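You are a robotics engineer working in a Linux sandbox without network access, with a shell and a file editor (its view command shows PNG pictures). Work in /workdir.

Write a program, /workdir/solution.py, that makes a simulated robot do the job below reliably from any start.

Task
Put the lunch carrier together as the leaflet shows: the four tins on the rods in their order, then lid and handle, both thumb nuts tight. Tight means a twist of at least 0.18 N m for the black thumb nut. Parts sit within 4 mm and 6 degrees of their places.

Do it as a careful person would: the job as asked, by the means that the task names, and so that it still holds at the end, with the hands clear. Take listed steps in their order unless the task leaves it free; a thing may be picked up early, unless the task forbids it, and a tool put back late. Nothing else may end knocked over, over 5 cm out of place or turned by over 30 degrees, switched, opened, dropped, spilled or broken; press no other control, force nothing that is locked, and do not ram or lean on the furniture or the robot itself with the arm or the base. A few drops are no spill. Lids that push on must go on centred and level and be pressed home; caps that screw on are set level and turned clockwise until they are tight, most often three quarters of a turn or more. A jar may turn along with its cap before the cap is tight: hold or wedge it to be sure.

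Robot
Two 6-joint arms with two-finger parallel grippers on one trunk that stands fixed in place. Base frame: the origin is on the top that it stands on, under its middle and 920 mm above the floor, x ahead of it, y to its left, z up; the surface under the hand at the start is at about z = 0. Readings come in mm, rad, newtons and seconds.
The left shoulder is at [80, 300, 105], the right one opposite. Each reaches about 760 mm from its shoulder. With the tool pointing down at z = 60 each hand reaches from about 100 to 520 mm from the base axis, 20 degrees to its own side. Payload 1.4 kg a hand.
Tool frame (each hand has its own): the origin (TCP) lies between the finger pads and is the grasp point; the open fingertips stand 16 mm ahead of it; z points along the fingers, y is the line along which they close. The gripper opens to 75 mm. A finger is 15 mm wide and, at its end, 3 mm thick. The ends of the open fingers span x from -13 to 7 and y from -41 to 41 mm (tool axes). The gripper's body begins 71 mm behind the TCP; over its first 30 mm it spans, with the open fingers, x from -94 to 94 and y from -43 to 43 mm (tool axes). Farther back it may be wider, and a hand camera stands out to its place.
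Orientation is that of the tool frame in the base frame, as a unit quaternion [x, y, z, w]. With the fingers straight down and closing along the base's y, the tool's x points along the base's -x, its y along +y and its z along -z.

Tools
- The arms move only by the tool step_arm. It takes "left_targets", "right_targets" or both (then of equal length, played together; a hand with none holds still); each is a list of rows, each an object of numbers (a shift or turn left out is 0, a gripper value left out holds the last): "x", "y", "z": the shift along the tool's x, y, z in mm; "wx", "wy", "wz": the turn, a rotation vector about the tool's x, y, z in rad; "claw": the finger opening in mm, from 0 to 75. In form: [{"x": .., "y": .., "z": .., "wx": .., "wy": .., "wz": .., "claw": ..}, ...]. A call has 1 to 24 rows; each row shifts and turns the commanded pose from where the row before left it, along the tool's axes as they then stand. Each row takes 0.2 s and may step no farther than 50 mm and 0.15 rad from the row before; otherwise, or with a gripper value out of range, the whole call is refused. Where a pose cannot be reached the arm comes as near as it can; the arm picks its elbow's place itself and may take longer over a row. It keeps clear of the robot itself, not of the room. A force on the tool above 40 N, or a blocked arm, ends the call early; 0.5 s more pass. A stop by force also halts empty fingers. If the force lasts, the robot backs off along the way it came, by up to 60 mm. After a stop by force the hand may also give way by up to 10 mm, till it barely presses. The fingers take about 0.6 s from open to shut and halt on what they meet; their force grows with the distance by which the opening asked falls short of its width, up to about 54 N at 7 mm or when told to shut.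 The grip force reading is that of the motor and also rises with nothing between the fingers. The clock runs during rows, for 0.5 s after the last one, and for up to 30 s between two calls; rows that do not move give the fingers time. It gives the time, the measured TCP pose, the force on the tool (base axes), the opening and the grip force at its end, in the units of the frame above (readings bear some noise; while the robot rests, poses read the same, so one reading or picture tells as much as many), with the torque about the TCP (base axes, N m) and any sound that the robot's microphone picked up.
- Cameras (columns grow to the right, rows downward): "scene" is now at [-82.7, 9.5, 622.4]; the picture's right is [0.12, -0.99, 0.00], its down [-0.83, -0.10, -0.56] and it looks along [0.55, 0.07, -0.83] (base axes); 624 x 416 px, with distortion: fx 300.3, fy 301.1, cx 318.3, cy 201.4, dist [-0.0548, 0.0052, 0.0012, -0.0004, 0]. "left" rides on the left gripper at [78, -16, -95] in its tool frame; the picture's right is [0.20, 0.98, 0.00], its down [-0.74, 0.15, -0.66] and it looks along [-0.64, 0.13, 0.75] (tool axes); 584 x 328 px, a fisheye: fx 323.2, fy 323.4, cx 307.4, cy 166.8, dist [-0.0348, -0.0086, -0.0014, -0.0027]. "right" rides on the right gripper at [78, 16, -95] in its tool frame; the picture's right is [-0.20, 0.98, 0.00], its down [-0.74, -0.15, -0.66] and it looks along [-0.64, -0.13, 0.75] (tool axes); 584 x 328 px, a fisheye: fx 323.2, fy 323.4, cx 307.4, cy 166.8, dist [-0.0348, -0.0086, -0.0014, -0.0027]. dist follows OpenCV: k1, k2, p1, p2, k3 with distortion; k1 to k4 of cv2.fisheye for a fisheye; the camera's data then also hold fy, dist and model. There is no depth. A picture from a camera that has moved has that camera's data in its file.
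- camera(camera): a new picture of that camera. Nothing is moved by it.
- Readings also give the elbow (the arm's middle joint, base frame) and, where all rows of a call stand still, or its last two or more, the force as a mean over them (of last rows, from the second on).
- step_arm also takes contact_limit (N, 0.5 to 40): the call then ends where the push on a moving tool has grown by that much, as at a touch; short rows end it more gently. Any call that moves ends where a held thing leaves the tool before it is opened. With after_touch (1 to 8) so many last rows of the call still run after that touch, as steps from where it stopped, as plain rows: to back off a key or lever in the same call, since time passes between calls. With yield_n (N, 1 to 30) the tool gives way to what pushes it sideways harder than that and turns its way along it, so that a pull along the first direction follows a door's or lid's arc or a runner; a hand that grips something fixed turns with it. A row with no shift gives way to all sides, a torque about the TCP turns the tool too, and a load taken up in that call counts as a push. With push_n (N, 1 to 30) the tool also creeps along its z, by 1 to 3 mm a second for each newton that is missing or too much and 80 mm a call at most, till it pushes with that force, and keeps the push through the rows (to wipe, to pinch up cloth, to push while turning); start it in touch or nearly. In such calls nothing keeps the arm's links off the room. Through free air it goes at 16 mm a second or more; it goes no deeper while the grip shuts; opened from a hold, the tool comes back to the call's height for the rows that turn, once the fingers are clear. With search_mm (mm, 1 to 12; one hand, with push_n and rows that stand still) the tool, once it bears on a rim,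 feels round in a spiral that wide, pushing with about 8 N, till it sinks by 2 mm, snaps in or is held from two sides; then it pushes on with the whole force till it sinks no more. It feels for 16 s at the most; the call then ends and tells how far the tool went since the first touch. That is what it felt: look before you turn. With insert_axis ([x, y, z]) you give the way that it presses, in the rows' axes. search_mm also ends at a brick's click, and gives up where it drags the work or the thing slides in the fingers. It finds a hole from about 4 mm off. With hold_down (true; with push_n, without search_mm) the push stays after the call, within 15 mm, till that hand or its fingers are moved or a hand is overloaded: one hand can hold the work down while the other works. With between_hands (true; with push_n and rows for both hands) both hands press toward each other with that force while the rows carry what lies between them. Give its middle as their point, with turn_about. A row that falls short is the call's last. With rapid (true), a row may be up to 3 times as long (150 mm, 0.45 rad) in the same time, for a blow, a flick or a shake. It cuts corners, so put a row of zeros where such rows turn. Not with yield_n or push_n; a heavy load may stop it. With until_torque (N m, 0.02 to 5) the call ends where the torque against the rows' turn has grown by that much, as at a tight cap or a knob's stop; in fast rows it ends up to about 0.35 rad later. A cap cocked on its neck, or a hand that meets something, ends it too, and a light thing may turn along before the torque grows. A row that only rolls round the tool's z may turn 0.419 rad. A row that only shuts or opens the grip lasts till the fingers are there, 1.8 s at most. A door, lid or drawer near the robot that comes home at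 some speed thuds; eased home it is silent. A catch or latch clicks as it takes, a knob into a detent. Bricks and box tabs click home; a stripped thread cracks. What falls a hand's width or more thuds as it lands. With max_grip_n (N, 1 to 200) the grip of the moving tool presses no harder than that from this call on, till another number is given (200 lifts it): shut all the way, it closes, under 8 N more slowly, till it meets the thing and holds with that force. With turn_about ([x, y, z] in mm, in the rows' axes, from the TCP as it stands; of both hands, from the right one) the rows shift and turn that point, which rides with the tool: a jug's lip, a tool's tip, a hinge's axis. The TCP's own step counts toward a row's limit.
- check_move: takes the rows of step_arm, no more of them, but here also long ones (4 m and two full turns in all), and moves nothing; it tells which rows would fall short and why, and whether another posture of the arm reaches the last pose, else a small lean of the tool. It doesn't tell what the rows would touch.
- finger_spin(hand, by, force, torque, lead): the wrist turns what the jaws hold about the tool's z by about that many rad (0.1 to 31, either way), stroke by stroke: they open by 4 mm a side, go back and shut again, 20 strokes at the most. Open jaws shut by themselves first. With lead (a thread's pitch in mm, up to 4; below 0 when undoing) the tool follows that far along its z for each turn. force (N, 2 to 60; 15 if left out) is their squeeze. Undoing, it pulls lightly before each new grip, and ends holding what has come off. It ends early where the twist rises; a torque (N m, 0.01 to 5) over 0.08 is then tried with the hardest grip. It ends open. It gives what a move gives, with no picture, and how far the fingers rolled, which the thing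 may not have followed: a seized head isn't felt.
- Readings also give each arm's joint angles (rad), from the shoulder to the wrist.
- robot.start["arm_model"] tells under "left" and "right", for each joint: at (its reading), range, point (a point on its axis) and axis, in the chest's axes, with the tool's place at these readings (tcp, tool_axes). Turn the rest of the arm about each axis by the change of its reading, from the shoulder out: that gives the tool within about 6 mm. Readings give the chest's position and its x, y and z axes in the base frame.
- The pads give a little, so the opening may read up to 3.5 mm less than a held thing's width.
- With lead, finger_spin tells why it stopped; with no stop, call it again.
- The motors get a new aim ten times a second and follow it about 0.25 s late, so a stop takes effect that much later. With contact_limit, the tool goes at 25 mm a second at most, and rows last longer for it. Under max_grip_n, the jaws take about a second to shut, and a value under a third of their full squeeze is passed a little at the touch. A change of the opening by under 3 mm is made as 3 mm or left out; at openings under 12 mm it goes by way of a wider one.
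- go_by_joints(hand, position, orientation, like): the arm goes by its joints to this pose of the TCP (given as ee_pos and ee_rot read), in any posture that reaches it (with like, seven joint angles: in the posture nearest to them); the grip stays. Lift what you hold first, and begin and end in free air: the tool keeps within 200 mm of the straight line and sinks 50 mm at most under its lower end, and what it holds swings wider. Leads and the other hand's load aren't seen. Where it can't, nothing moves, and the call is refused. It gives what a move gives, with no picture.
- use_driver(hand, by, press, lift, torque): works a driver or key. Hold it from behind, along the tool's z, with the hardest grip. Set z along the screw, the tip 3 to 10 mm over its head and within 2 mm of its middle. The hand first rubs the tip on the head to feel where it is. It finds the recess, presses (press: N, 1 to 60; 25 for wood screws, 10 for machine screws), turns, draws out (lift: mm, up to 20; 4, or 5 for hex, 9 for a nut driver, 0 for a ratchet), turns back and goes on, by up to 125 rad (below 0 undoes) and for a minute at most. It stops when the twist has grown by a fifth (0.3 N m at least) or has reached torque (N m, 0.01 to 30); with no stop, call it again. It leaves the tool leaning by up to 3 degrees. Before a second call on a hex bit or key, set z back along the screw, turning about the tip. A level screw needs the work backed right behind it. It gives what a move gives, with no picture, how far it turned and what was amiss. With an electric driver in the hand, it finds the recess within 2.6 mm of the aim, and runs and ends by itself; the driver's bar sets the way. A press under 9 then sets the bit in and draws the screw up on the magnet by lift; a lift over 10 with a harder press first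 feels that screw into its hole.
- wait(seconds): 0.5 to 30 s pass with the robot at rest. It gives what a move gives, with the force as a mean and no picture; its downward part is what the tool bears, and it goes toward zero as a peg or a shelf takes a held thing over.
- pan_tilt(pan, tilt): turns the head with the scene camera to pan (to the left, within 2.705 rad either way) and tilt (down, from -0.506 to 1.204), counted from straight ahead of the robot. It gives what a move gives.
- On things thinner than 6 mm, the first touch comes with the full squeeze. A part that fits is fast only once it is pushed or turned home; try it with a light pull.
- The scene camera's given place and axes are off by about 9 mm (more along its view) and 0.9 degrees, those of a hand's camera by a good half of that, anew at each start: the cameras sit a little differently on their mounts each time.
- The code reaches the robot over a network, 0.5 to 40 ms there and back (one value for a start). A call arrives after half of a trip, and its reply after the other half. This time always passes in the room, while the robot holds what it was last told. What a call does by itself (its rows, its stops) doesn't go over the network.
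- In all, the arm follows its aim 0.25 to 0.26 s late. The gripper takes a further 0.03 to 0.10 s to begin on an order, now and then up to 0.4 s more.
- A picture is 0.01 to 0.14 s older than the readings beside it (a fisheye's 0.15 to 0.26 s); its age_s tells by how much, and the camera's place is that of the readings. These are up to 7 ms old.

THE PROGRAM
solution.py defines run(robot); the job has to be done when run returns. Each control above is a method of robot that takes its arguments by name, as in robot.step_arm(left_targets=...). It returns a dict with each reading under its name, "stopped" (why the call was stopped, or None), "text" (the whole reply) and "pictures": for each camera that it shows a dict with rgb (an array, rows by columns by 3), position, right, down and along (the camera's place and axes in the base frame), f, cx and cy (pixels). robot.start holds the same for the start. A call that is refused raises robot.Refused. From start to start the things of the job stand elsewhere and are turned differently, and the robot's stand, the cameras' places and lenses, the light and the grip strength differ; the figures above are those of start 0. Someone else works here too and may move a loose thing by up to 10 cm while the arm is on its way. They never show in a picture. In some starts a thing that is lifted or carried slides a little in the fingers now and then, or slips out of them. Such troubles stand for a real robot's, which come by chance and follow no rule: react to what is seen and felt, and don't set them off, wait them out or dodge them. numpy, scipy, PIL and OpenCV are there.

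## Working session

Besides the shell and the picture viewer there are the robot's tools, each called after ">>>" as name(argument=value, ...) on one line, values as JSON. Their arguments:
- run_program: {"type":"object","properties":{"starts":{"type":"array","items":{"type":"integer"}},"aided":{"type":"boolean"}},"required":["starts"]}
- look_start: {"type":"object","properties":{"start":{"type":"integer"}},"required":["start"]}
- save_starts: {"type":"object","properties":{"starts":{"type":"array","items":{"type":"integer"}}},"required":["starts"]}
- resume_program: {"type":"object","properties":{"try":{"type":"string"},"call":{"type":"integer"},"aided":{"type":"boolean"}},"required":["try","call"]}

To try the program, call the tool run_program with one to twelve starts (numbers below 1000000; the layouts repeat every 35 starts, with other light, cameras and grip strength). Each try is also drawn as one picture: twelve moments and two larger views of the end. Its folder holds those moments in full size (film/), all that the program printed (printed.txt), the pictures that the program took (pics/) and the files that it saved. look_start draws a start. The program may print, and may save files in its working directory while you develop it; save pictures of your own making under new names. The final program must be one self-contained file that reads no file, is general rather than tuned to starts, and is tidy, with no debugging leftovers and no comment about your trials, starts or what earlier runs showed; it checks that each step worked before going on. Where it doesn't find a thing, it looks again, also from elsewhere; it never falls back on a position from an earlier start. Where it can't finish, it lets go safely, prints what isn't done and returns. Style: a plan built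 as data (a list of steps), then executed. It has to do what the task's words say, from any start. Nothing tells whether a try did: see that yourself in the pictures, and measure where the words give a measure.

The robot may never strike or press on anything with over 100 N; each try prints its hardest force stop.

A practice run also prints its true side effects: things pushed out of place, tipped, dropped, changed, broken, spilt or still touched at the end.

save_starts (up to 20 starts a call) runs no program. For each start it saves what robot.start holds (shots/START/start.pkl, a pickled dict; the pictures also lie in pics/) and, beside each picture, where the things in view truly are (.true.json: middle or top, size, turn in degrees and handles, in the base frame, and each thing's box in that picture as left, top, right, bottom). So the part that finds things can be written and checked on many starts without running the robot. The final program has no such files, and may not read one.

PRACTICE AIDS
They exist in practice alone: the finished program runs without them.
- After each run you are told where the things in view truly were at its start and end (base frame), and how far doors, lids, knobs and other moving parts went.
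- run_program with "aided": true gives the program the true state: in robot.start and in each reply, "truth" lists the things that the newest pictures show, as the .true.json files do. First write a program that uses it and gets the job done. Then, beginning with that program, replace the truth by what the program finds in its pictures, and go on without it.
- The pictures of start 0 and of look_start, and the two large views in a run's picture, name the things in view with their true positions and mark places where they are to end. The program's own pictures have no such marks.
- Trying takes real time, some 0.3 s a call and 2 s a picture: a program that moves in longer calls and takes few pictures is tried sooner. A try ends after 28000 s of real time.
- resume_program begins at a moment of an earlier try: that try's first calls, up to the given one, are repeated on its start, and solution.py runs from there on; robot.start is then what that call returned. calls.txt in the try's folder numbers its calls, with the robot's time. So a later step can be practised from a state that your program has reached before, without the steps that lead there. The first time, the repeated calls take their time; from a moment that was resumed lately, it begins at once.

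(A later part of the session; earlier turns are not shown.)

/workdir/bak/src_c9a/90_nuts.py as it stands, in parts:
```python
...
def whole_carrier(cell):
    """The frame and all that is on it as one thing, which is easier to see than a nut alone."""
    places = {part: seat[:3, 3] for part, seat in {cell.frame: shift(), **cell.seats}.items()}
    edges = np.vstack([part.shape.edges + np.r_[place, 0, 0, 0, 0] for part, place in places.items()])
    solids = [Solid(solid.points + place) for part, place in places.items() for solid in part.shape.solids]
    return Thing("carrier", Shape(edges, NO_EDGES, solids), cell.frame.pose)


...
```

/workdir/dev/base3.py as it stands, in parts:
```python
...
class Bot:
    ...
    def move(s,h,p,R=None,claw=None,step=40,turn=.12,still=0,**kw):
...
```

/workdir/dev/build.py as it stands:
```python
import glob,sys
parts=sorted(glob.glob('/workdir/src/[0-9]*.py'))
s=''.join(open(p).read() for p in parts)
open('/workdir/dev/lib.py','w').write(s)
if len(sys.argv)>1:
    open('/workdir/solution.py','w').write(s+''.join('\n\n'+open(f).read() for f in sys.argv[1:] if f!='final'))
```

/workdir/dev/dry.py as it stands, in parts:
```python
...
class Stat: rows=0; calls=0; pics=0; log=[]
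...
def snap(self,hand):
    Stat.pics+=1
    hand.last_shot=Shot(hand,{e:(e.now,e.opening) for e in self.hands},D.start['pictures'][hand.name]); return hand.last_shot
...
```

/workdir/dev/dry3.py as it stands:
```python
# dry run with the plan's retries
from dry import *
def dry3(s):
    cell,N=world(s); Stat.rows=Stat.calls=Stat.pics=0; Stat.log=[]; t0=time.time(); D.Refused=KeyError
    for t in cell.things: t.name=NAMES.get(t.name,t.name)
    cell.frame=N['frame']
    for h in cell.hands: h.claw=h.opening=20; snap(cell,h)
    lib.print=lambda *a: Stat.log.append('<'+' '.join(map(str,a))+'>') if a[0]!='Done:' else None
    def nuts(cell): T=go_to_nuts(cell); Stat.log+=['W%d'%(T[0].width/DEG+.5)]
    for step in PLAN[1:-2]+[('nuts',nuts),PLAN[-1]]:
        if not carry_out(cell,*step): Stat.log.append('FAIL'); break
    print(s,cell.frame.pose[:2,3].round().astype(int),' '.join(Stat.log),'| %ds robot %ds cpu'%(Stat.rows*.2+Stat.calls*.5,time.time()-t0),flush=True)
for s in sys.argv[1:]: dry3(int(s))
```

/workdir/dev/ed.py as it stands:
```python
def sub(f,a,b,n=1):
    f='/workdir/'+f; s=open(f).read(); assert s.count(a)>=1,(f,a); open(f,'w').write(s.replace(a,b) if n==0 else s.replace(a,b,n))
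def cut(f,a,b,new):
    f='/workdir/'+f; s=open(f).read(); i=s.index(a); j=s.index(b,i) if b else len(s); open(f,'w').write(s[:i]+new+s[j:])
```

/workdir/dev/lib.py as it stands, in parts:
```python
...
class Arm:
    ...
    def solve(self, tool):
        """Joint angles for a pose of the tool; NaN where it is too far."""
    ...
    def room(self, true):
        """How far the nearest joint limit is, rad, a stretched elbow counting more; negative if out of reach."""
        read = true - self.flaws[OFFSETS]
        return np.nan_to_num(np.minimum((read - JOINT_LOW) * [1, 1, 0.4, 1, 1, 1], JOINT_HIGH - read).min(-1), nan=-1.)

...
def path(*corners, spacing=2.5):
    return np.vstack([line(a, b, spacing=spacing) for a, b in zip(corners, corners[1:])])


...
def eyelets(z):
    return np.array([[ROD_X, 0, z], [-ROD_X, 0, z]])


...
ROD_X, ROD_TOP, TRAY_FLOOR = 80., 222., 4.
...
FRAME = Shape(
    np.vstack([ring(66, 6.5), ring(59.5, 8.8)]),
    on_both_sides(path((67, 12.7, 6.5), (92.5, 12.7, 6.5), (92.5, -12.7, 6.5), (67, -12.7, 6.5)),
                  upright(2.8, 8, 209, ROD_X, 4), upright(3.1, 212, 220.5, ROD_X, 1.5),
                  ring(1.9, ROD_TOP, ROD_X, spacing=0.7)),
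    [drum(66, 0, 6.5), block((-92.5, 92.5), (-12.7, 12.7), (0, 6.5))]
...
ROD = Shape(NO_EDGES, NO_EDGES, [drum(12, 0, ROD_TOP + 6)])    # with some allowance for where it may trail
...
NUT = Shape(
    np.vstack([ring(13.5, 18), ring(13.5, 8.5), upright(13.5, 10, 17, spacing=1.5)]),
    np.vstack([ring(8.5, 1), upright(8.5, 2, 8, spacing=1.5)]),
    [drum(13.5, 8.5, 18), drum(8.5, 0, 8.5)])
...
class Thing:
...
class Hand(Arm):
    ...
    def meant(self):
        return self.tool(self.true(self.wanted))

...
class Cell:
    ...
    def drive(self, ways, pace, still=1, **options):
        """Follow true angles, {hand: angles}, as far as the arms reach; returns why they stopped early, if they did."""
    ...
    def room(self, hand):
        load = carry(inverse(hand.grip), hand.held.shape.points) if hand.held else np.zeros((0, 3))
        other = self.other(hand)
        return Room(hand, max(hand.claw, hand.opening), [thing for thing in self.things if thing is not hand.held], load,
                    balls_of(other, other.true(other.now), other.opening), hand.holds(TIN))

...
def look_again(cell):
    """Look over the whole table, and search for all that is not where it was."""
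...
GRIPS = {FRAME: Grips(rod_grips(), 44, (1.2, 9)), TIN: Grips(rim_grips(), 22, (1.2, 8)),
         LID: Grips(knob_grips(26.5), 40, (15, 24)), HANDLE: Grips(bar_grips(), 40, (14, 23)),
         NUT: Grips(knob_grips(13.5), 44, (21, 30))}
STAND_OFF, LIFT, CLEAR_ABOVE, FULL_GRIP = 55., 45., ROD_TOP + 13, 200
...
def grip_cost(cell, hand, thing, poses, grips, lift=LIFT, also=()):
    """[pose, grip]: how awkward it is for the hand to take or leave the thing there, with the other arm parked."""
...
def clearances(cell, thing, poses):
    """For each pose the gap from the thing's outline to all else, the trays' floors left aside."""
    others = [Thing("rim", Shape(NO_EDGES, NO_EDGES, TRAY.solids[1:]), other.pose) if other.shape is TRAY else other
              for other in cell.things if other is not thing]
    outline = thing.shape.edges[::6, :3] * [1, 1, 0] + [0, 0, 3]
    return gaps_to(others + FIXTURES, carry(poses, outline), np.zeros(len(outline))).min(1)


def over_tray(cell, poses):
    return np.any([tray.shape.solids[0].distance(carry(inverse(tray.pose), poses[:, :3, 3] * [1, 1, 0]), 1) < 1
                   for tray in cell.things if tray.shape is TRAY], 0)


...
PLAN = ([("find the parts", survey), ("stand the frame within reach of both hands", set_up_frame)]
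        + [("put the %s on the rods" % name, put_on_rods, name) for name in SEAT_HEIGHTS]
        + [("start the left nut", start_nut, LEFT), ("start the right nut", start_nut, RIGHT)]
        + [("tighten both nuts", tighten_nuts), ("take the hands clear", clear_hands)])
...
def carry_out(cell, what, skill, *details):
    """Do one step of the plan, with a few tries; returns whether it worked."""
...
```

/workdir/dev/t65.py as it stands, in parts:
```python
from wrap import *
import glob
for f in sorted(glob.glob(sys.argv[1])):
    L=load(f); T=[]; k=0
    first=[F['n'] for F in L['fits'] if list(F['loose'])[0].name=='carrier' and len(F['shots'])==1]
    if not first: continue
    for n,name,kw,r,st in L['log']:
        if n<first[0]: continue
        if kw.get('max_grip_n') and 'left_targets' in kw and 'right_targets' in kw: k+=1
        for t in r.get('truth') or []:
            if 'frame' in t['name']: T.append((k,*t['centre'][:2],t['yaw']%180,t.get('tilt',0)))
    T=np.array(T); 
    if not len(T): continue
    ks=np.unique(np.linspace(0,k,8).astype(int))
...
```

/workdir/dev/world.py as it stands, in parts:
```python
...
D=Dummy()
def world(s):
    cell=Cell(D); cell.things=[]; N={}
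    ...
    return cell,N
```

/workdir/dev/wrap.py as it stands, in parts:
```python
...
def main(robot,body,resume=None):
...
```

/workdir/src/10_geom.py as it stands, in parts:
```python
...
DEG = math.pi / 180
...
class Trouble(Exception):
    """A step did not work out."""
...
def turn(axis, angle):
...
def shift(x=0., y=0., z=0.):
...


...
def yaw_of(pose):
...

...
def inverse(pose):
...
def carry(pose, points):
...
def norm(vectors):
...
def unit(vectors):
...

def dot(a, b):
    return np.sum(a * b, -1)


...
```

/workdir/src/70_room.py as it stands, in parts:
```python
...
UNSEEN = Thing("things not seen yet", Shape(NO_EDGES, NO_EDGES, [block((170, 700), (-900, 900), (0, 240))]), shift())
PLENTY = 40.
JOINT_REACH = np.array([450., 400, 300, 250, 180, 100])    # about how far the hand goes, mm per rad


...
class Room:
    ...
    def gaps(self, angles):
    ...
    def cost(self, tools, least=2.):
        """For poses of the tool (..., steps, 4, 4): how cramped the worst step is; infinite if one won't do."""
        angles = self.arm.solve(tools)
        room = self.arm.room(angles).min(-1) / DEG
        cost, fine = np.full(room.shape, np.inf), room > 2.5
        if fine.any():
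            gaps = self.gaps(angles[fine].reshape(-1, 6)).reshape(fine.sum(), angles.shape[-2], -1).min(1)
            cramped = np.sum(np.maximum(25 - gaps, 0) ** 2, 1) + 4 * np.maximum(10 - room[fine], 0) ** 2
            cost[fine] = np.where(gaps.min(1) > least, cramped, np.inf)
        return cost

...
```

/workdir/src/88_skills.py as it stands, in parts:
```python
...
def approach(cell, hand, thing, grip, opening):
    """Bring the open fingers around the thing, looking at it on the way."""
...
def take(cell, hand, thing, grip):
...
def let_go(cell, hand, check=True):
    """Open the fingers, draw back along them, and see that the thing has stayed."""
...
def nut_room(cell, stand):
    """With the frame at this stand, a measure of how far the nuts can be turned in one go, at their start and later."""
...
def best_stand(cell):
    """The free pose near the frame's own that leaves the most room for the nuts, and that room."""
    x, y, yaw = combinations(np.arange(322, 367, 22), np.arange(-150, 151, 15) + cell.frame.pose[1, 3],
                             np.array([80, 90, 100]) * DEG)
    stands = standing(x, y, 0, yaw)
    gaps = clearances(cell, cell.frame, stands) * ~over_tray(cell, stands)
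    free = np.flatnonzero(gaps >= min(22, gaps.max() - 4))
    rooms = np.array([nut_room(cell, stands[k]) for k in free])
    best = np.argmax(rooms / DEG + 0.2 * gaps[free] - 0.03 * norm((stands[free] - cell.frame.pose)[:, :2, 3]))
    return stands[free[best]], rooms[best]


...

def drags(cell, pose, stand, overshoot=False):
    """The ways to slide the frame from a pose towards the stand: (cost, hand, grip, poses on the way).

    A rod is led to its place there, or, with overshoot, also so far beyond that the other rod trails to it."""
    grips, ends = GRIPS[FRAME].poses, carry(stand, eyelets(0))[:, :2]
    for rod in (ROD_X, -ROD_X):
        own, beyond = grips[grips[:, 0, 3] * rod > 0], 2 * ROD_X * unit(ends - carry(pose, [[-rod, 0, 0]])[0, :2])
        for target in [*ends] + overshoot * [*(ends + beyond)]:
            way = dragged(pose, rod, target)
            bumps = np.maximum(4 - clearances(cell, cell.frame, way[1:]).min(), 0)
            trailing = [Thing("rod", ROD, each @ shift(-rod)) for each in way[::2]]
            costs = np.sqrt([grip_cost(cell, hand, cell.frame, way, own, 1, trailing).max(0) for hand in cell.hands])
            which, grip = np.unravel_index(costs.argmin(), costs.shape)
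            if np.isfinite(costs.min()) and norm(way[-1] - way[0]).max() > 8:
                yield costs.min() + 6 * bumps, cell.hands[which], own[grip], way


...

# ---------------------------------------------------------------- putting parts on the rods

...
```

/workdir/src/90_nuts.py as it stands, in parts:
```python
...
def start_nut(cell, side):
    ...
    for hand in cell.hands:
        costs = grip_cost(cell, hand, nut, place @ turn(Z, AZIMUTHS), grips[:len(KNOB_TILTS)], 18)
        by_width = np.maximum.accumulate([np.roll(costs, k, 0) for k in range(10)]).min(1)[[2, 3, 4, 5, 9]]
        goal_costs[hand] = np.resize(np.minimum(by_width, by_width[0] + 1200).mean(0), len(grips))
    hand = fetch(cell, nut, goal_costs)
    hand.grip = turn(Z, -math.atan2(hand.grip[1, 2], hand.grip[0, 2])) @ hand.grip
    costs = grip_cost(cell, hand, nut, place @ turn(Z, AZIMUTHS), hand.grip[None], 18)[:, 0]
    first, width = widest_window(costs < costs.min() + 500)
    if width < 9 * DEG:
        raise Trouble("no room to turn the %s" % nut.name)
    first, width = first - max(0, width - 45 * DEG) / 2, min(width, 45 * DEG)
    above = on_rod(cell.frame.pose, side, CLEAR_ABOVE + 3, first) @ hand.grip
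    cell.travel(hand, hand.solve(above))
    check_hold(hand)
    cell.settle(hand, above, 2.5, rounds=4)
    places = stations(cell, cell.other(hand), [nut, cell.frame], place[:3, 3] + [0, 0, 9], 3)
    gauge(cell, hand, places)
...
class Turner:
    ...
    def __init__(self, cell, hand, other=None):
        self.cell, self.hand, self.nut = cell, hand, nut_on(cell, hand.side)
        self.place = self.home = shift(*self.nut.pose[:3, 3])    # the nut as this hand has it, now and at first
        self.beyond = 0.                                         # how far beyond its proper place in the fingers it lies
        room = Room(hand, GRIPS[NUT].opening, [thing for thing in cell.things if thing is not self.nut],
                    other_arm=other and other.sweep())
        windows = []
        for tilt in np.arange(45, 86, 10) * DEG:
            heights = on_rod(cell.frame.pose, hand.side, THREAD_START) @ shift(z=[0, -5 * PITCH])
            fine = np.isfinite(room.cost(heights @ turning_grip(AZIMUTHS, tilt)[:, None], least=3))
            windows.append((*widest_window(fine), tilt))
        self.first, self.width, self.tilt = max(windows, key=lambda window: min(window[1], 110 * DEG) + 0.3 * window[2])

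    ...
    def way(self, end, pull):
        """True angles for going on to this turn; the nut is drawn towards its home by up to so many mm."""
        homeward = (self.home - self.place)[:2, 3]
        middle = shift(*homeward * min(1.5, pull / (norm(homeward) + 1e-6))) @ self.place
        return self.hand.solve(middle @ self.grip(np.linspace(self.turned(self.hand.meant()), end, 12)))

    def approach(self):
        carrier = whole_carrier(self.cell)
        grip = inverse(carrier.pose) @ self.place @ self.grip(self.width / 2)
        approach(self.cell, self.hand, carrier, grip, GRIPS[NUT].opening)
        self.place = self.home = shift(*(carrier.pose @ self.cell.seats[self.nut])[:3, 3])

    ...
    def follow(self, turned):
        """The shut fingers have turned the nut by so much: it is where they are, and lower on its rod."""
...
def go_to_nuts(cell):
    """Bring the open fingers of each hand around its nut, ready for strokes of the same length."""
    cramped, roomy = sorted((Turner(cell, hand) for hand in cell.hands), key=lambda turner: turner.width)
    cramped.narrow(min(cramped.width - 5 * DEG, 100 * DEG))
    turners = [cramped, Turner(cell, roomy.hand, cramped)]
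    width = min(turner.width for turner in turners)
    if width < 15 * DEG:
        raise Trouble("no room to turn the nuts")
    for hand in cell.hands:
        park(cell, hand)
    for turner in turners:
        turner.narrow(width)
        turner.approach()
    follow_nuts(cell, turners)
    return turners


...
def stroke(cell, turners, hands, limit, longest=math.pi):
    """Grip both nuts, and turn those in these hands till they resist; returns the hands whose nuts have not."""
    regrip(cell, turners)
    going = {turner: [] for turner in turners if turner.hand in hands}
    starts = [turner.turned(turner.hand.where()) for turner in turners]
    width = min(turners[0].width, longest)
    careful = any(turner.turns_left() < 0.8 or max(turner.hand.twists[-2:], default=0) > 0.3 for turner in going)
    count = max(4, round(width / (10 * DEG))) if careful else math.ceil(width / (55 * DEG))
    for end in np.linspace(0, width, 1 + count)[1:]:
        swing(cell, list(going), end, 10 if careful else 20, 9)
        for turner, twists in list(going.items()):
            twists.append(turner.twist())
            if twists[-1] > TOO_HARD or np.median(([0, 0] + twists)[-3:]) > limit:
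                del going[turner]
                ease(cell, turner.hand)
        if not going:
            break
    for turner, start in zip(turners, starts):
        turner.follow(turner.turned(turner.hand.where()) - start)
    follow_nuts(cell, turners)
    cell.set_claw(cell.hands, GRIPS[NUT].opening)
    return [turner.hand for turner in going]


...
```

```bash
cd /workdir; export OMP_NUM_THREADS=1; PYTHONPATH=dev python3 - <<'E'
from ed import *
cut('src/88_skills.py','def drags(cell','# ---------------------------------------------------------------- putting parts','''def drags(cell, pose, rod, targets):
    """The ways to slide the frame from a pose by leading a rod to the targets: (cost, hand, grip, poses on the way)."""
    grips = GRIPS[FRAME].poses[GRIPS[FRAME].poses[:, 0, 3] * rod > 0]
    at_hand = [(hand, grips[np.isfinite(grip_cost(cell, hand, cell.frame, pose[None], grips, 1)[0])])
               for hand in cell.hands]
    for way in (dragged(pose, rod, target) for target in targets):
        bumps = np.maximum(4 - clearances(cell, cell.frame, way[1:]).min(), 0)
        trailing = [Thing("rod", ROD, each @ shift(-rod)) for each in way[::2]]
        options = [(cost, hand, grip) for hand, own in at_hand
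                   for cost, grip in zip(grip_cost(cell, hand, cell.frame, way, own, 1, trailing).max(0), own)]
        cost, hand, grip = min(options, key=lambda option: option[0], default=(np.inf, None, None))
        if np.isfinite(cost) and norm(way[-1] - way[0]).max() > 8:
            yield 15 + math.sqrt(cost) + 6 * bumps, hand, grip, way


def cost_to_go(cell, pose, rod, stand, moves):
    """What it costs to get the frame to the stand by so many drags, this rod first; what they leave counts too."""
    left = min(norm(carry(pose - end, eyelets(0))).sum() for end in (stand, stand @ turn(Z, math.pi)))
    onward = drags(cell, pose, rod, carry(stand, eyelets(0))[:, :2]) if moves and left > 30 else []
    return min([left] + [cost + cost_to_go(cell, way[-1], -rod, stand, moves - 1) for cost, _, _, way in onward])


def next_drag(cell, stand):
    """The best first drag, if any: a rod is led to the stand, or beyond it so that the other rod trails there."""
    pose, moves = cell.frame.pose, [(np.inf, None)]
    spots = carry(stand, [[ROD_X, 0, 0], [0, 0, 0], [-ROD_X, 0, 0]])[:, :2]
    for rod in (ROD_X, -ROD_X):
        beyond = ROD_X * unit(spots - carry(pose, [[-rod, 0, 0]])[0, :2])
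        for cost, *move in drags(cell, pose, rod, np.vstack([spots, spots + beyond, spots + 2 * beyond])):
            moves.append((cost + cost_to_go(cell, move[-1][-1], -rod, stand, 2), move))
    return min(moves, key=lambda move: move[0])[1]


def set_up_frame(cell):
    """Slide the frame by its rods, one at a time, till the hands will have room to turn both nuts."""
    frame = cell.frame
    if nut_room(cell, frame.pose) > 47 * DEG:
        return
    stand, best_room = best_stand(cell)
    for attempt in range(6):
        enough = min(best_room - 12 * DEG, 47 * DEG) - 2 * DEG * attempt
        if nut_room(cell, frame.pose) > enough or not (move := next_drag(cell, stand)):
            break
        hand, grip, way = move
        take(cell, hand, frame, grip)
        stopped = cell.drive({hand: hand.solve(way @ inverse(way[0]) @ hand.meant())}, 10, still=2)
        if stopped:
            raise Trouble("the frame doesn't slide: " + stopped)
        let_go(cell, hand, check=False)
        look_again(cell)
    if nut_room(cell, frame.pose) < 12 * DEG:
        raise Trouble("the frame can't be stood so that both rods are in reach")


''')
sub('src/88_skills.py','gaps >= min(22, gaps.max() - 4)','gaps >= min(14, gaps.max() - 4)')
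sub('src/88_skills.py','np.arange(-150, 151, 15) + cell.frame.pose[1, 3]','np.arange(-150, 151, 10) + cell.frame.pose[1, 3]')
sub('src/70_room.py','''        cost, fine = np.full(room.shape, np.inf), room > 2.5
''','''        cost, fine = np.full(room.shape, np.inf), (room > 2.5) & (np.abs(angles[..., 4]).max(-1) < RESTLESS)
''')
sub('src/70_room.py','''PLENTY = 40.
''','''PLENTY = 40.
RESTLESS = 83 * DEG    # bent farther sideways, the wrist has two axes nearly in line and doesn't come to rest
''')
sub('src/90_nuts.py','''        self.beyond = 0.                                         # how far beyond its proper place in the fingers it lies
''','''        self.beyond = 0.                                         # how far beyond its proper place in the fingers it lies
        self.drift = np.zeros(2)                                 # how far a stroke pushes it, unless aimed against that
''')
sub('src/90_nuts.py','''        homeward = (self.home - self.place)[:2, 3]
        middle = shift(*homeward * min(1.5, pull / (norm(homeward) + 1e-6))) @ self.place
''','''        middle = shift(*at_most((self.home - self.place)[:2, 3] - self.drift, pull)) @ self.place
''')
sub('src/90_nuts.py','''        carrier = whole_carrier(self.cell)
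        grip = inverse(carrier.pose) @ self.place @ self.grip(self.width / 2)
        approach(self.cell, self.hand, carrier, grip, GRIPS[NUT].opening)
''','''        """Bring the open fingers around the nut, as near the middle of a stroke as the joints have room for."""
        carrier, shares = whole_carrier(self.cell), np.linspace(0.1, 0.9, 9)
        tools = self.place @ self.grip(shares * self.width)
        rooms = np.minimum(self.hand.room(self.hand.solve(tools @ shift(z=-STAND_OFF))) / DEG, 18)
        tool = tools[np.argmax(rooms - 5 * np.abs(shares - 0.5))]
        approach(self.cell, self.hand, carrier, inverse(carrier.pose) @ tool, GRIPS[NUT].opening)
''')
sub('src/90_nuts.py','''    for turner in turners:
        turner.follow(0)
''','''    for turner in turners:
        turner.follow(0)
        turner.drift = at_most(turner.drift + 0.35 * (turner.place - turner.home)[:2, 3], 9)
''')
sub('src/90_nuts.py','10 if careful else 20, 9)','10 if careful else 20, 13)')
sub('src/90_nuts.py','if width < 15 * DEG:','if width < 9 * DEG:')
sub('src/10_geom.py','''def dot(a, b):''','''def at_most(vector, length):
    return unit(vector) * min(norm(vector), length)


def dot(a, b):''')
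E
python3 dev/build.py; cat > dev/t69.py <<'E'
# frame set-up with errors
from dry import *
import dry
lg=lib.let_go
def go(s,seed):
    rng=np.random.default_rng(seed*100+s); cell,N=world(s); cell.frame=N['frame']; Stat.log=[]; t0=time.time(); D.Refused=KeyError
    if seed:
        S=shift(rng.normal(-6,8),rng.normal(0,6))
        for t in cell.things: t.pose=S@t.pose
    if seed>5:
        while True:
            P=shift(*rng.uniform(-70,70,2))@cell.frame.pose@turn(Z,rng.uniform(-.6,.6))
            if clearances(cell,cell.frame,P[None])[0]>5 and not over_tray(cell,P[None])[0]: break
        cell.frame.pose=P
    for h in cell.hands: h.claw=h.opening=20; snap(cell,h)
    f=lambda P:'(%d %d %d)'%(*P[:2,3],yaw_of(P)/DEG%180)
    def let(cell,h,check=True):
        lg(cell,h,check); cell.frame.pose=shift(*rng.normal(0,7,2))@cell.frame.pose@turn(Z,rng.normal(0,4*DEG)); Stat.log.append(f(cell.frame.pose))
    lib.let_go=let; lib.print=lambda *a: Stat.log.append('<'+' '.join(map(str,a))+'>') if a[0]!='Done:' else None
    Stat.log.append(f(cell.frame.pose)); carry_out(cell,*PLAN[1])
    print(s,seed,'R%d'%round(nut_room(cell,cell.frame.pose)/DEG),' '.join(Stat.log).replace('fr:',''),'%ds'%(time.time()-t0),flush=True)
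for seed in map(int,sys.argv[1].split(',')):
    for s in sys.argv[2:]: go(int(s),seed)
E
(timeout 560 python3 dev/t69.py 0,1,2,3,4 20 8 > /tmp/a.txt 2>&1 & timeout 560 python3 dev/t69.py 0,1,2,3,4 19 34 > /tmp/b.txt 2>&1; wait); cat /tmp/a.txt /tmp/b.txt
```

```text
20 0 R40 (285 223 166) r (360 241 138) l (319 214 101) 25s
8 0 R50 (358 242 141) l (303 201 99) 17s
20 1 R45 (273 228 166) l (324 289 32) l (391 189 158) l (372 242 132) l (326 220 88) 51s
8 1 R40 (375 242 141) l (336 204 102) 14s
20 2 R50 (276 220 166) r (363 227 138) l (317 218 108) l (307 213 106) 33s
8 2 R55 (349 232 141) l (302 205 104) 17s
20 3 R45 (289 227 166) r (402 174 31) l (319 214 88) 24s
8 3 R55 (361 243 141) l (306 212 103) 16s
20 4 R55 (275 215 166) r (349 221 132) l (314 206 99) 25s
8 4 R60 (347 227 141) l (292 204 115) 19s
19 0 R60 (288 254 0) l (343 205 154) l (379 218 126) l (350 190 101) 49s
34 0 R50 (354 215 90) l (368 166 108) 19s
19 1 R40 (275 264 0) l (275 182 133) l (384 318 30) l (370 190 69) 34s
34 1 R65 (356 214 90) l (372 172 95) 16s
19 2 R60 (271 250 0) l (286 190 129) l (384 276 19) l (383 181 55) l (317 183 103) 44s
34 2 R65 (352 218 90) l (346 182 98) 13s
19 3 R60 (293 243 0) l (350 191 146) l (393 196 130) l (349 179 93) 49s
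34 3 R60 (352 216 90) l (335 166 93) 15s
19 4 R60 (274 252 0) l (354 199 155) l (394 202 139) l (333 187 101) 44s
34 4 R60 (335 220 90) l (332 168 97) 17s
```

```bash
cd /workdir; export OMP_NUM_THREADS=1; (python3 dev/t69.py 1 $(seq 0 34) > /tmp/a.txt 2>&1 & python3 dev/t69.py 6 $(seq 0 34) > /tmp/b.txt 2>&1; wait); cat /tmp/a.txt /tmp/b.txt
```

```text
Still running in the background as job /tmp/bash_jobs.1000/165d434be1e4 (pid 12887).
```

```bash
cat /tmp/a.txt /tmp/b.txt | cut -c1-200
```

```text
0 1 R50 (391 196 31) l (321 187 59) l (380 182 97) l (377 185 113) l (359 176 108) 69s
1 1 R55 (346 189 95) 0s
2 1 R65 (396 99 90) 0s
3 1 R50 (402 79 29) l (347 78 66) 26s
4 1 R60 (420 162 177) l (325 125 128) 21s
5 1 R65 (348 101 174) l (419 130 139) l (353 101 91) 39s
6 1 R65 (421 73 163) l (316 73 123) 30s
7 1 R60 (403 210 40) l (323 186 63) l (374 167 103) 41s
8 1 R40 (375 242 141) l (336 204 102) 14s
9 1 R65 (395 158 70) l (365 139 92) 15s
10 1 R65 (341 215 85) l (373 175 95) 19s
11 1 R65 (387 86 88) 0s
12 1 R65 (330 111 11) l (265 142 45) l (340 114 88) 38s
13 1 R65 (418 112 174) l (310 66 125) 22s
14 1 R65 (341 84 86) 0s
15 1 R65 (348 107 8) l (279 139 42) l (337 107 88) 43s
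16 1 R65 (391 74 97) 0s
17 1 R65 (406 128 171) l (403 186 138) l (359 152 103) 40s
18 1 R65 (284 44 90) 0s
19 1 R40 (275 264 0) l (275 182 133) l (384 318 30) l (370 190 69) 31s
20 1 R45 (273 228 166) l (324 289 32) l (391 189 158) l (372 242 132) l (326 220 88) 49s
21 1 R65 (429 114 176) l (357 24 114) 26s
22 1 R60 (354 121 179) l (422 171 130) l (366 139 88) 34s
23 1 R65 (424 44 101) 0s
24 1 R65 (423 103 92) 0s
25 1 R55 (388 144 21) l (320 155 53) l (365 141 81) 44s
26 1 R65 (337 71 104) 0s
27 1 R50 (317 84 8) l (279 115 35) l (342 99 68) 40s
28 1 R55 (397 112 167) l (324 90 134) 24s
29 1 R65 (346 179 100) 0s
30 1 R65 (380 101 90) 0s
31 1 R65 (399 156 89) 0s
32 1 R55 (374 62 164) l (291 45 132) 26s
33 1 R55 (373 105 153) l (324 82 132) 23s
34 1 R65 (356 214 90) l (372 172 95) 16s
0 6 R60 (441 247 48) l (332 176 102) 14s
1 6 R55 (383 242 121) l (343 201 94) 16s
2 6 R65 (439 92 56) l (381 95 92) 25s
3 6 R60 (341 72 174) l (286 105 32) l (342 91 74) 44s
4 6 R65 (333 124 23) l (412 137 56) l (345 138 97) 37s
5 6 R65 (372 87 160) l (300 80 122) 26s
6 6 R50 (349 72 135) 0s
7 6 R60 (376 223 6) l (429 159 48) l (360 182 93) 41s
8 6 R40 (314 236 174) l (407 189 163) l (394 265 140) l (326 218 86) 35s
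9 6 R65 (407 146 91) 0s
10 6 R65 (303 251 94) l (347 183 103) 16s
11 6 R55 (395 71 121) 0s
12 6 R65 (366 63 12) l (313 115 60) l (363 102 102) 42s
13 6 R60 (448 102 5) l (413 51 31) l (360 96 76) 34s
14 6 R65 (342 131 68) l (372 99 85) 22s
15 6 R65 (313 101 1) l (379 72 45) l (327 104 87) 40s
16 6 R65 (393 36 102) 0s
17 6 R55 (389 161 17) l (406 112 43) l (351 136 82) 38s
18 6 R65 (249 60 112) 0s
19 6 R55 (348 222 8) l (404 185 54) l (331 189 97) 35s
20 6 R30 (251 211 141) r (340 230 91) l (336 225 91) l (331 234 88) l (331 238 98) l (314 228 95) 51s
21 6 R65 (376 95 21) l (318 105 50) l (362 101 86) 45s
22 6 R60 (295 152 160) l (282 95 132) 13s
23 6 R65 (411 55 105) 0s
24 6 R60 (367 96 58) l (347 103 80) 23s
25 6 R60 (352 218 42) l (379 169 71) l (340 180 94) 41s
26 6 R50 (301 118 76) 0s
27 6 R65 (341 109 154) l (389 130 127) l (342 101 91) 39s
28 6 R65 (329 95 173) l (394 120 142) l (346 101 99) 39s
29 6 R65 (398 150 92) 0s
30 6 R65 (331 132 113) 0s
31 6 R60 (378 201 83) l (364 182 104) l (360 171 95) 32s
32 6 R50 (352 50 132) 0s
33 6 R65 (319 89 126) 0s
34 6 R55 (396 205 60) l (343 188 90) 20s
```

```bash
cd /workdir; export OMP_NUM_THREADS=1; (python3 dev/dry3.py 20 8 0 3 4 5 6 7 9 10 12 13 1 2 11 14 16 18 > /tmp/a.txt 2>&1 & python3 dev/dry3.py 19 34 15 17 21 22 25 27 28 32 33 23 24 26 29 30 31 > /tmp/b.txt 2>&1; wait); cat /tmp/a.txt /tmp/b.txt
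```

```text
Still running in the background as job /tmp/bash_jobs.1000/8dcb570369bc (pid 12991).
```

```bash
cat /tmp/a.txt /tmp/b.txt | cut -c1-260
```

```text
20 [321 213] fr:r fr:l bl:l aside bl:l [m17 8s put_on_rods] wh:l aside wh:l re:l gr:l li:r aside li:l ha:l nu:l w40 nu:r w45 W60 | 896s robot 101s cpu
8 [315 211] fr:l bl:l aside bl:l wh:l re:l gr:l li:r aside li:l ha:l nu:l w40 nu:r w45 W65 | 848s robot 95s cpu
0 [367 175] fr:l fr:l bl:l wh:r aside wh:l re:l [m17 14s put_on_rods] gr:l [m17 8s put_on_rods] li:r aside li:l ha:l nu:l w45 nu:r w45 W75 | 906s robot 133s cpu
3 [366  87] fr:l fr:l bl:l wh:r re:l [m17 9s put_on_rods] gr:l li:r ha:r aside ha:l nu:l w45 nu:r w45 W75 | 863s robot 116s cpu
4 [330 123] fr:l bl:l wh:l re:l gr:l li:r ha:l nu:l w45 nu:r w45 W75 | 772s robot 75s cpu
5 [348  93] fr:l fr:l bl:l wh:r aside wh:l re:l gr:l li:r ha:r nu:l w45 nu:r w45 W70 | 859s robot 93s cpu
6 [313  73] fr:l bl:l wh:r aside wh:l re:l gr:l li:r ha:r nu:l w45 nu:r w45 W80 | 833s robot 81s cpu
7 [344 182] fr:l fr:l bl:l wh:l re:l gr:l [m17 16s put_on_rods] li:r aside li:l ha:l nu:l w45 nu:r w45 W75 | 838s robot 108s cpu
9 [365 142] fr:l bl:l wh:r aside wh:l re:l [m17 11s put_on_rods] gr:l li:r aside li:l ha:r aside ha:l nu:l w45 nu:r w45 W75 | 927s robot 108s cpu
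10 [367 175] fr:l bl:l wh:l [m17 13s put_on_rods] re:l [m17 15s put_on_rods] gr:l li:r aside li:l ha:l nu:l w45 nu:r w45 W75 | 843s robot 103s cpu
12 [349 107] fr:l fr:l bl:l wh:r re:l [m17 9s put_on_rods] gr:l li:r ha:r aside ha:l nu:l w45 nu:r w45 W85 | 859s robot 136s cpu
13 [305  85] fr:l bl:l wh:r aside wh:l re:l gr:l li:r ha:r nu:l w45 nu:r w45 W80 | 824s robot 104s cpu
1 [343 192] fr:l fr:l fr:l bl:l wh:l re:l gr:l li:r aside li:l ha:l nu:l w45 nu:r w45 [m17 8s park] W70 | 861s robot 93s cpu
2 [397  87] bl:l wh:r aside wh:l re:l gr:l li:r aside li:l ha:r aside ha:l nu:l w45 nu:r w45 W85 | 891s robot 88s cpu
11 [396  92] bl:l wh:r aside wh:l re:l gr:l li:r aside li:l ha:r aside ha:l nu:l w45 nu:r w45 W80 | 883s robot 85s cpu
14 [354  83] bl:l [m17 12s put_on_rods] wh:r aside wh:l re:l gr:l [m17 14s put_on_rods] li:r ha:r nu:l w45 nu:r w45 W80 | 797s robot 91s cpu
16 [403  74] bl:l wh:r aside wh:l re:l gr:l li:r aside li:l ha:r aside ha:l nu:l w45 nu:r w45 W90 | 881s robot 78s cpu
18 [295  42] bl:l wh:r re:l [m17 10s put_on_rods] gr:l li:r ha:r nu:l w45 nu:r w45 W95 | 767s robot 70s cpu
19 [310 179] fr:l fr:l bl:l aside bl:l wh:l re:l gr:l li:r aside li:l ha:l nu:l w40 nu:r w45 W85 | 885s robot 96s cpu
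34 [369 175] fr:l bl:l wh:l re:l gr:l li:r aside li:l ha:l nu:l w45 nu:r w45 W70 | 803s robot 84s cpu
15 [348 119] fr:l fr:l bl:l [m17 11s put_on_rods] wh:r aside wh:l re:l [m17 8s put_on_rods] gr:l [m17 11s put_on_rods] li:r aside li:l ha:r aside ha:l nu:l w45 nu:r w45 W75 | 971s robot 150s cpu
17 [364 143] fr:l fr:l bl:l wh:r aside wh:l re:l gr:l li:r aside li:l ha:r aside ha:l nu:l w45 nu:r w45 W85 | 973s robot 103s cpu
21 [352  35] fr:l bl:l wh:r aside wh:l re:l gr:l li:r ha:r aside ha:l nu:l w45 nu:r w45 W90 | 858s robot 81s cpu
22 [369 144] fr:l fr:l bl:l wh:r aside wh:l re:l [m17 8s put_on_rods] gr:l li:r aside li:l ha:l aside ha:l nu:l w45 nu:r w45 W70 | 919s robot 95s cpu
25 [367 161] fr:l fr:l bl:l aside [m11 20s put_aside] bl:l wh:r aside wh:l re:l gr:l li:r aside li:l ha:r aside ha:l nu:l w45 nu:r w45 W80 | 977s robot 129s cpu
27 [349 106] fr:l fr:l bl:l wh:r aside wh:l re:l gr:l [m17 8s put_on_rods] li:r ha:r aside ha:l nu:l w45 nu:r w45 W85 | 916s robot 137s cpu
28 [331  97] fr:l bl:l wh:r aside wh:l re:l gr:l li:r ha:r nu:l w45 nu:r w45 W70 | 808s robot 99s cpu
32 [304  46] fr:l bl:l wh:r re:l gr:l li:r ha:r nu:l w45 nu:r w45 W70 | 769s robot 96s cpu
33 [337  94] fr:l bl:l wh:r aside wh:l [m17 8s put_on_rods] re:l gr:l li:r ha:r nu:l w45 nu:r w45 W75 | 807s robot 99s cpu
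23 [438  47] bl:l [m11 19s put_on_rods] wh:r aside wh:l re:l gr:l li:r aside li:l ha:r aside ha:l nu:r aside nu:l w45 nu:r w45 W90 | 887s robot 86s cpu
24 [432 107] bl:l wh:r aside wh:l re:l gr:l li:r aside li:l ha:r aside ha:l nu:l w45 nu:r w45 W80 | 857s robot 61s cpu
26 [343  71] bl:l wh:r re:l gr:l [m17 14s put_on_rods] li:r ha:r nu:l w45 nu:r w45 W95 | 786s robot 75s cpu
29 [352 190] bl:l wh:r aside wh:l re:l gr:l [m17 14s put_on_rods] li:r aside li:l ha:r aside ha:l nu:l w45 nu:r w45 W70 | 870s robot 82s cpu
30 [385  96] bl:l [m17 10s put_on_rods] wh:r aside wh:l re:l [m11 23s put_on_rods] gr:l [m11 21s put_on_rods] li:r aside li:l ha:r aside ha:l nu:l w45 nu:r w45 W85 | 891s robot 122s cpu
31 [406 149] bl:l wh:r aside wh:l re:l gr:l li:r aside li:l ha:r aside ha:l nu:l w45 nu:r w45 W75 | 915s robot 78s cpu
```

```bash
cd /workdir; python3 dev/build.py; python3 dev/build.py final; cp solution.py bak/sol_031.py; rm -rf bak/src_031; cp -r src bak/src_031; cat > solution.py <<'E'
import sys; sys.path.insert(0,'/workdir/dev')
from nutexp import *
def run(robot): main(robot,whole)
E
```

```text
(no output)
```

>>> run_program(starts=[113,125,19,198], aided=true)

```text
start 113: the program ran to its end; ended at 2781 s after 1345 calls; force stops 0; side effects: none; picture: runs/031_start113/film.png
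truly, at the start (base frame, mm): lunch carrier frame middle [360.0, 249.0, 111.0], turned 136.0 degrees; blue bean tin middle [410.0, 611.0, 30.0], turned -109.0 degrees; white rice tin middle [230.0, -121.0, 30.0], turned -92.0 degrees; red stew tin middle [207.0, 685.0, 30.0], turned -112.0 degrees; green salad tin middle [264.0, 526.0, 30.0], turned -110.0 degrees; lunch carrier lid middle [410.0, -118.0, 20.0], turned -86.0 degrees; carrying handle middle [392.0, 47.0, 36.0], turned 1.0 degrees; black thumb nut middle [252.0, 57.0, 13.0], turned 91.0 degrees; black thumb nut middle [203.0, -2.0, 13.0], turned 91.0 degrees; carrier parts tray middle [329.0, -59.0, 7.0], turned -89.0 degrees; leaflet middle [651.0, -118.0, 133.0], turned -97.0 degrees; food tin tray middle [286.0, 587.0, 7.0], turned -110.0 degrees; red tape gun middle [244.0, -701.0, 29.0], turned 10.0 degrees
truly, at the end (base frame, mm): lunch carrier frame middle [350.0, 263.0, 111.0], turned 76.0 degrees; blue bean tin middle [351.0, 264.0, 32.0], turned 77.0 degrees; white rice tin middle [351.0, 262.0, 79.0], turned 76.0 degrees; red stew tin middle [351.0, 262.0, 126.0], turned -104.0 degrees; green salad tin middle [351.0, 262.0, 173.0], turned 76.0 degrees; lunch carrier lid middle [350.0, 264.0, 209.0], turned 76.0 degrees; carrying handle middle [351.0, 262.0, 239.0], turned 76.0 degrees; black thumb nut middle [369.0, 341.0, 222.0], turned 14.0 degrees; black thumb nut middle [331.0, 186.0, 222.0], turned 23.0 degrees; food tin tray middle [286.0, 587.0, 7.0], turned -110.0 degrees; red tape gun middle [244.0, -701.0, 29.0], turned 10.0 degrees
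truly, parts that move: brown carton left wall turns from 90 (shut) to 0 (open) degrees: 2 at the start, 2 to 2 on the way, 2 at the end; brown carton left top flap turns from 90 (shut) to 0 (open) degrees: 0 at the start, 0 to 0 on the way, 0 at the end; brown carton left bottom flap turns from 90 (shut) to 0 (open) degrees: 0 at the start, 0 to 0 on the way, 0 at the end; brown carton front top flap turns from 90 (shut) to 0 (open) degrees: 0 at the start, 0 to 0 on the way, 0 at the end
.4 off[-7.1  5. ] o25.2 yaw 80.1 TRUE (370 343 222 y24 t0) (333 187 222 y38 t0) (336 151 314 y111 t28)
  S [1336] lim 0.22 l 7:39 17:37 | r 6:47 17:47 -> loose []
Done: tighten both nuts
== checkpoint 1336 tighten both nuts t=2761 real=4669 cpu=389 mem=655
Done: take the hands clear
== checkpoint 1345 take the hands clear t=2781 real=4680 cpu=389 mem=655
base [np.float64(0.11), np.float64(0.14)]

start 125: the program ran to its end; ended at 2538 s after 1242 calls; force stops 0; side effects: none; picture: runs/031_start125/film.png
truly, at the start (base frame, mm): lunch carrier frame middle [285.0, 223.0, 111.0], turned 166.0 degrees; blue bean tin middle [409.0, 602.0, 30.0], turned -93.0 degrees; white rice tin middle [210.0, -127.0, 30.0], turned -90.0 degrees; red stew tin middle [194.0, 620.0, 30.0], turned -97.0 degrees; green salad tin middle [290.0, 481.0, 30.0], turned -95.0 degrees; lunch carrier lid middle [390.0, -119.0, 20.0], turned -85.0 degrees; carrying handle middle [368.0, 45.0, 36.0], turned 2.0 degrees; black thumb nut middle [228.0, 52.0, 13.0], turned 92.0 degrees; black thumb nut middle [180.0, -8.0, 13.0], turned 92.0 degrees; carrier parts tray middle [308.0, -63.0, 7.0], turned -88.0 degrees; leaflet middle [685.0, -81.0, 133.0], turned -96.0 degrees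; food tin tray middle [296.0, 546.0, 7.0], turned -95.0 degrees; red tape gun middle [244.0, -701.0, 29.0], turned 10.0 degrees
truly, at the end (base frame, mm): lunch carrier frame middle [310.0, 212.0, 111.0], turned -88.0 degrees; blue bean tin middle [311.0, 211.0, 32.0], turned 92.0 degrees; white rice tin middle [311.0, 211.0, 79.0], turned -88.0 degrees; red stew tin middle [310.0, 211.0, 126.0], turned 92.0 degrees; green salad tin middle [311.0, 211.0, 173.0], turned -88.0 degrees; lunch carrier lid middle [310.0, 212.0, 209.0], turned -88.0 degrees; carrying handle middle [312.0, 211.0, 239.0], turned 92.0 degrees; black thumb nut middle [308.0, 292.0, 222.0], turned 0.0 degrees; black thumb nut middle [313.0, 132.0, 222.0], turned -130.0 degrees; food tin tray middle [296.0, 546.0, 7.0], turned -95.0 degrees; red tape gun middle [244.0, -701.0, 29.0], turned 10.0 degrees
truly, parts that move: brown carton left wall turns from 90 (shut) to 0 (open) degrees: 2 at the start, 2 to 2 on the way, 2 at the end; brown carton left top flap turns from 90 (shut) to 0 (open) degrees: 0 at the start, 0 to 0 on the way, 0 at the end; brown carton left bottom flap turns from 90 (shut) to 0 (open) degrees: 0 at the start, 0 to 0 on the way, 0 at the end; brown carton front top flap turns from 90 (shut) to 0 (open) degrees: 0 at the start, 0 to 0 on the way, 0 at the end
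[-1.1  3.6] o25.5 yaw 96.9 TRUE (299 295 222 y5 t0) (317 136 222 y-122 t0) (253 98 409 y94 t37)
  S [1233] lim 0.22 l 11:27 21:31 | r 6:44 16:20 26:36 -> loose []
Done: tighten both nuts
== checkpoint 1233 tighten both nuts t=2518 real=4152 cpu=328 mem=637
Done: take the hands clear
== checkpoint 1242 take the hands clear t=2538 real=4163 cpu=328 mem=637
base [np.float64(0.07), np.float64(0.12)]

start 19: the program ran to its end; ended at 2401 s after 1120 calls; force stops 0; side effects: none; picture: runs/031_start19/film.png
truly, at the start (base frame, mm): lunch carrier frame middle [288.0, 254.0, 111.0], turned -180.0 degrees; blue bean tin middle [426.0, 614.0, 30.0], turned -103.0 degrees; white rice tin middle [264.0, -139.0, 30.0], turned -93.0 degrees; red stew tin middle [216.0, 666.0, 30.0], turned -106.0 degrees; green salad tin middle [290.0, 514.0, 30.0], turned -104.0 degrees; lunch carrier lid middle [444.0, -139.0, 20.0], turned -87.0 degrees; carrying handle middle [429.0, 26.0, 36.0], turned 0.0 degrees; black thumb nut middle [290.0, 39.0, 13.0], turned 90.0 degrees; black thumb nut middle [239.0, -18.0, 13.0], turned 90.0 degrees; carrier parts tray middle [364.0, -79.0, 7.0], turned -90.0 degrees; food tin tray middle [305.0, 577.0, 7.0], turned -104.0 degrees; leaflet middle [693.0, -1.0, 133.0], turned -87.0 degrees; red tape gun middle [244.0, -701.0, 29.0], turned 10.0 degrees
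truly, at the end (base frame, mm): lunch carrier frame middle [332.0, 200.0, 111.0], turned 102.0 degrees; blue bean tin middle [333.0, 201.0, 32.0], turned 102.0 degrees; white rice tin middle [333.0, 201.0, 79.0], turned -77.0 degrees; red stew tin middle [332.0, 200.0, 126.0], turned 102.0 degrees; green salad tin middle [331.0, 200.0, 173.0], turned 102.0 degrees; lunch carrier lid middle [331.0, 201.0, 209.0], turned 102.0 degrees; carrying handle middle [334.0, 200.0, 239.0], turned -78.0 degrees; black thumb nut middle [315.0, 278.0, 222.0], turned -22.0 degrees; black thumb nut middle [349.0, 122.0, 222.0], turned -87.0 degrees; food tin tray middle [305.0, 577.0, 7.0], turned -104.0 degrees; red tape gun middle [244.0, -701.0, 29.0], turned 10.0 degrees
truly, parts that move: brown carton left wall turns from 90 (shut) to 0 (open) degrees: 2 at the start, 2 to 2 on the way, 2 at the end; brown carton left top flap turns from 90 (shut) to 0 (open) degrees: 0 at the start, 0 to 0 on the way, 0 at the end; brown carton left bottom flap turns from 90 (shut) to 0 (open) degrees: 0 at the start, 0 to 0 on the way, 0 at the end; brown carton front top flap turns from 90 (shut) to 0 (open) degrees: 0 at the start, 0 to 0 on the way, 0 at the end
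 off[-7.6  8.1] o25.8 yaw 101.1 TRUE (318 279 222 y-18 t0) (349 122 222 y-72 t0) (343 99 351 y100 t38)
  S [1111] lim 0.22 l 7:53 | r 7:12 17:42 27:49 -> loose []
Done: tighten both nuts
== checkpoint 1111 tighten both nuts t=2381 real=4098 cpu=336 mem=625
Done: take the hands clear
== checkpoint 1120 take the hands clear t=2401 real=4108 cpu=337 mem=625
base [np.float64(0.12), np.float64(0.11)]

start 198: the program ran to its end; ended at 1894 s after 890 calls; force stops 0; side effects: none; picture: runs/031_start198/film.png
truly, at the start (base frame, mm): lunch carrier frame middle [438.0, 47.0, 111.0], turned 101.0 degrees; blue bean tin middle [535.0, 406.0, 30.0], turned -95.0 degrees; white rice tin middle [292.0, -376.0, 30.0], turned -75.0 degrees; red stew tin middle [320.0, 429.0, 30.0], turned -98.0 degrees; green salad tin middle [414.0, 288.0, 30.0], turned -96.0 degrees; lunch carrier lid middle [464.0, -321.0, 20.0], turned -69.0 degrees; carrying handle middle [399.0, -169.0, 36.0], turned 18.0 degrees; black thumb nut middle [262.0, -199.0, 13.0], turned 108.0 degrees; black thumb nut middle [232.0, -270.0, 13.0], turned 108.0 degrees; carrier parts tray middle [369.0, -289.0, 7.0], turned -72.0 degrees; food tin tray middle [421.0, 353.0, 7.0], turned -96.0 degrees; leaflet middle [761.0, -228.0, 133.0], turned -90.0 degrees
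truly, at the end (base frame, mm): lunch carrier frame middle [438.0, 56.0, 111.0], turned 85.0 degrees; blue bean tin middle [438.0, 55.0, 32.0], turned -95.0 degrees; white rice tin middle [438.0, 55.0, 79.0], turned 85.0 degrees; red stew tin middle [439.0, 55.0, 126.0], turned -95.0 degrees; green salad tin middle [438.0, 56.0, 173.0], turned -96.0 degrees; lunch carrier lid middle [438.0, 55.0, 209.0], turned -95.0 degrees; carrying handle middle [439.0, 55.0, 239.0], turned 85.0 degrees; black thumb nut middle [445.0, 136.0, 222.0], turned 0.0 degrees; black thumb nut middle [430.0, -24.0, 222.0], turned -74.0 degrees; carrier parts tray middle [369.0, -289.0, 7.0], turned -72.0 degrees; food tin tray middle [421.0, 353.0, 7.0], turned -96.0 degrees
.9 TRUE (445 134 222 y18 t0) (403 -3 314 y149 t21) (442 -26 222 y-54 t0) (431 -99 253 y98 t4)
  S [881] lim 0.22 l 9:37 19:38 | r 6:22 16:18 25:36 36:44 -> loose []
Done: tighten both nuts
== checkpoint 881 tighten both nuts t=1874 real=3495 cpu=214 mem=680
Done: take the hands clear
== checkpoint 890 take the hands clear t=1894 real=3506 cpu=214 mem=680
base [np.float64(0.15), np.float64(0.09)]
```

```bash
cd /workdir; export OMP_NUM_THREADS=1; python3 dev/build.py final; cmp solution.py bak/sol_031.py && echo same; for s in 113 125 19 198; do echo "--- $s"; grep -E '^(Could|Not seen|While|turners|Traceback)|^   \[' runs/031_start$s/printed.txt | cut -c1-170 | head -20; grep -E '^== checkpoint' runs/031_start$s/printed.txt | grep -v stroke | awk '{printf "%s ", $(NF-3)}'; echo; done; python3 dev/t65.py 'runs/031_*/log.pkl'
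```

```text
same
--- 113
   [566] ["left hand out of reach, approached as far as the arm can: row 1 (row 1: the arm can't take that pose from this posture; short by 0.0 mm and 0.052 rad)"]
turners [('left', 75, -3, 45), ('right', 85, 82, 45)]
t=137 t=495 t=741 t=929 t=1100 t=1325 t=1549 t=1668 t=1761 t=2002 t=2761 t=2781 
--- 125
   [302] ["left hand out of reach, approached as far as the arm can: row 3 (row 3: the arm would meet the robot's body; short by 7.0 mm and 0.0 rad)"]
turners [('left', 75, 7, 55), ('right', 85, 90, 55)]
t=138 t=503 t=698 t=876 t=1011 t=1224 t=1396 t=1579 t=1668 t=1762 t=2518 t=2538 
--- 19
turners [('left', 75, 13, 70), ('right', 85, 97, 70)]
   [817] ["left hand out of reach, approached as far as the arm can: row 1 (row 1: the arm can't take that pose from this posture; short by 0.0 mm and 0.052 rad)", "right
turners [('left', 75, 18, 75), ('right', 85, 102, 75)]
t=137 t=500 t=688 t=862 t=996 t=1143 t=1302 t=1417 t=1501 t=1585 t=2381 t=2401 
--- 198
turners [('right', 85, 98, 90), ('left', 85, 13, 90)]
turners [('left', 75, 3, 90), ('right', 75, 95, 90)]
t=138 t=138 t=289 t=434 t=560 t=681 t=806 t=991 t=1073 t=1170 t=1874 t=1894 
031_start113 strokes 55 0:(347 259 85) 7:(349 265 79) 15:(351 261 82) 23:(347 259 85) 31:(348 260 83) 39:(350 258 84) 47:(350 260 84) 55:(351 265 77)
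031_start125 strokes 46 0:(309 215 96) 6:(307 217 94) 13:(310 220 93) 19:(307 214 97) 26:(309 215 97) 32:(307 215 96) 39:(306 214 96) 46:(308 216 97)
031_start19 strokes 35 0:(352 198 104) 5:(352 203 98) 10:(349 181 115) 15:(334 192 104) 20:(334 192 105) 25:(336 190 105) 30:(336 193 104) 35:(333 200 101)
031_start198 strokes 28 0:(436 45 99) 4:(441 49 94) 8:(438 46 98) 12:(437 47 99) 16:(438 48 98) 20:(441 47 96) 24:(440 47 97) 28:(444 54 89)
```

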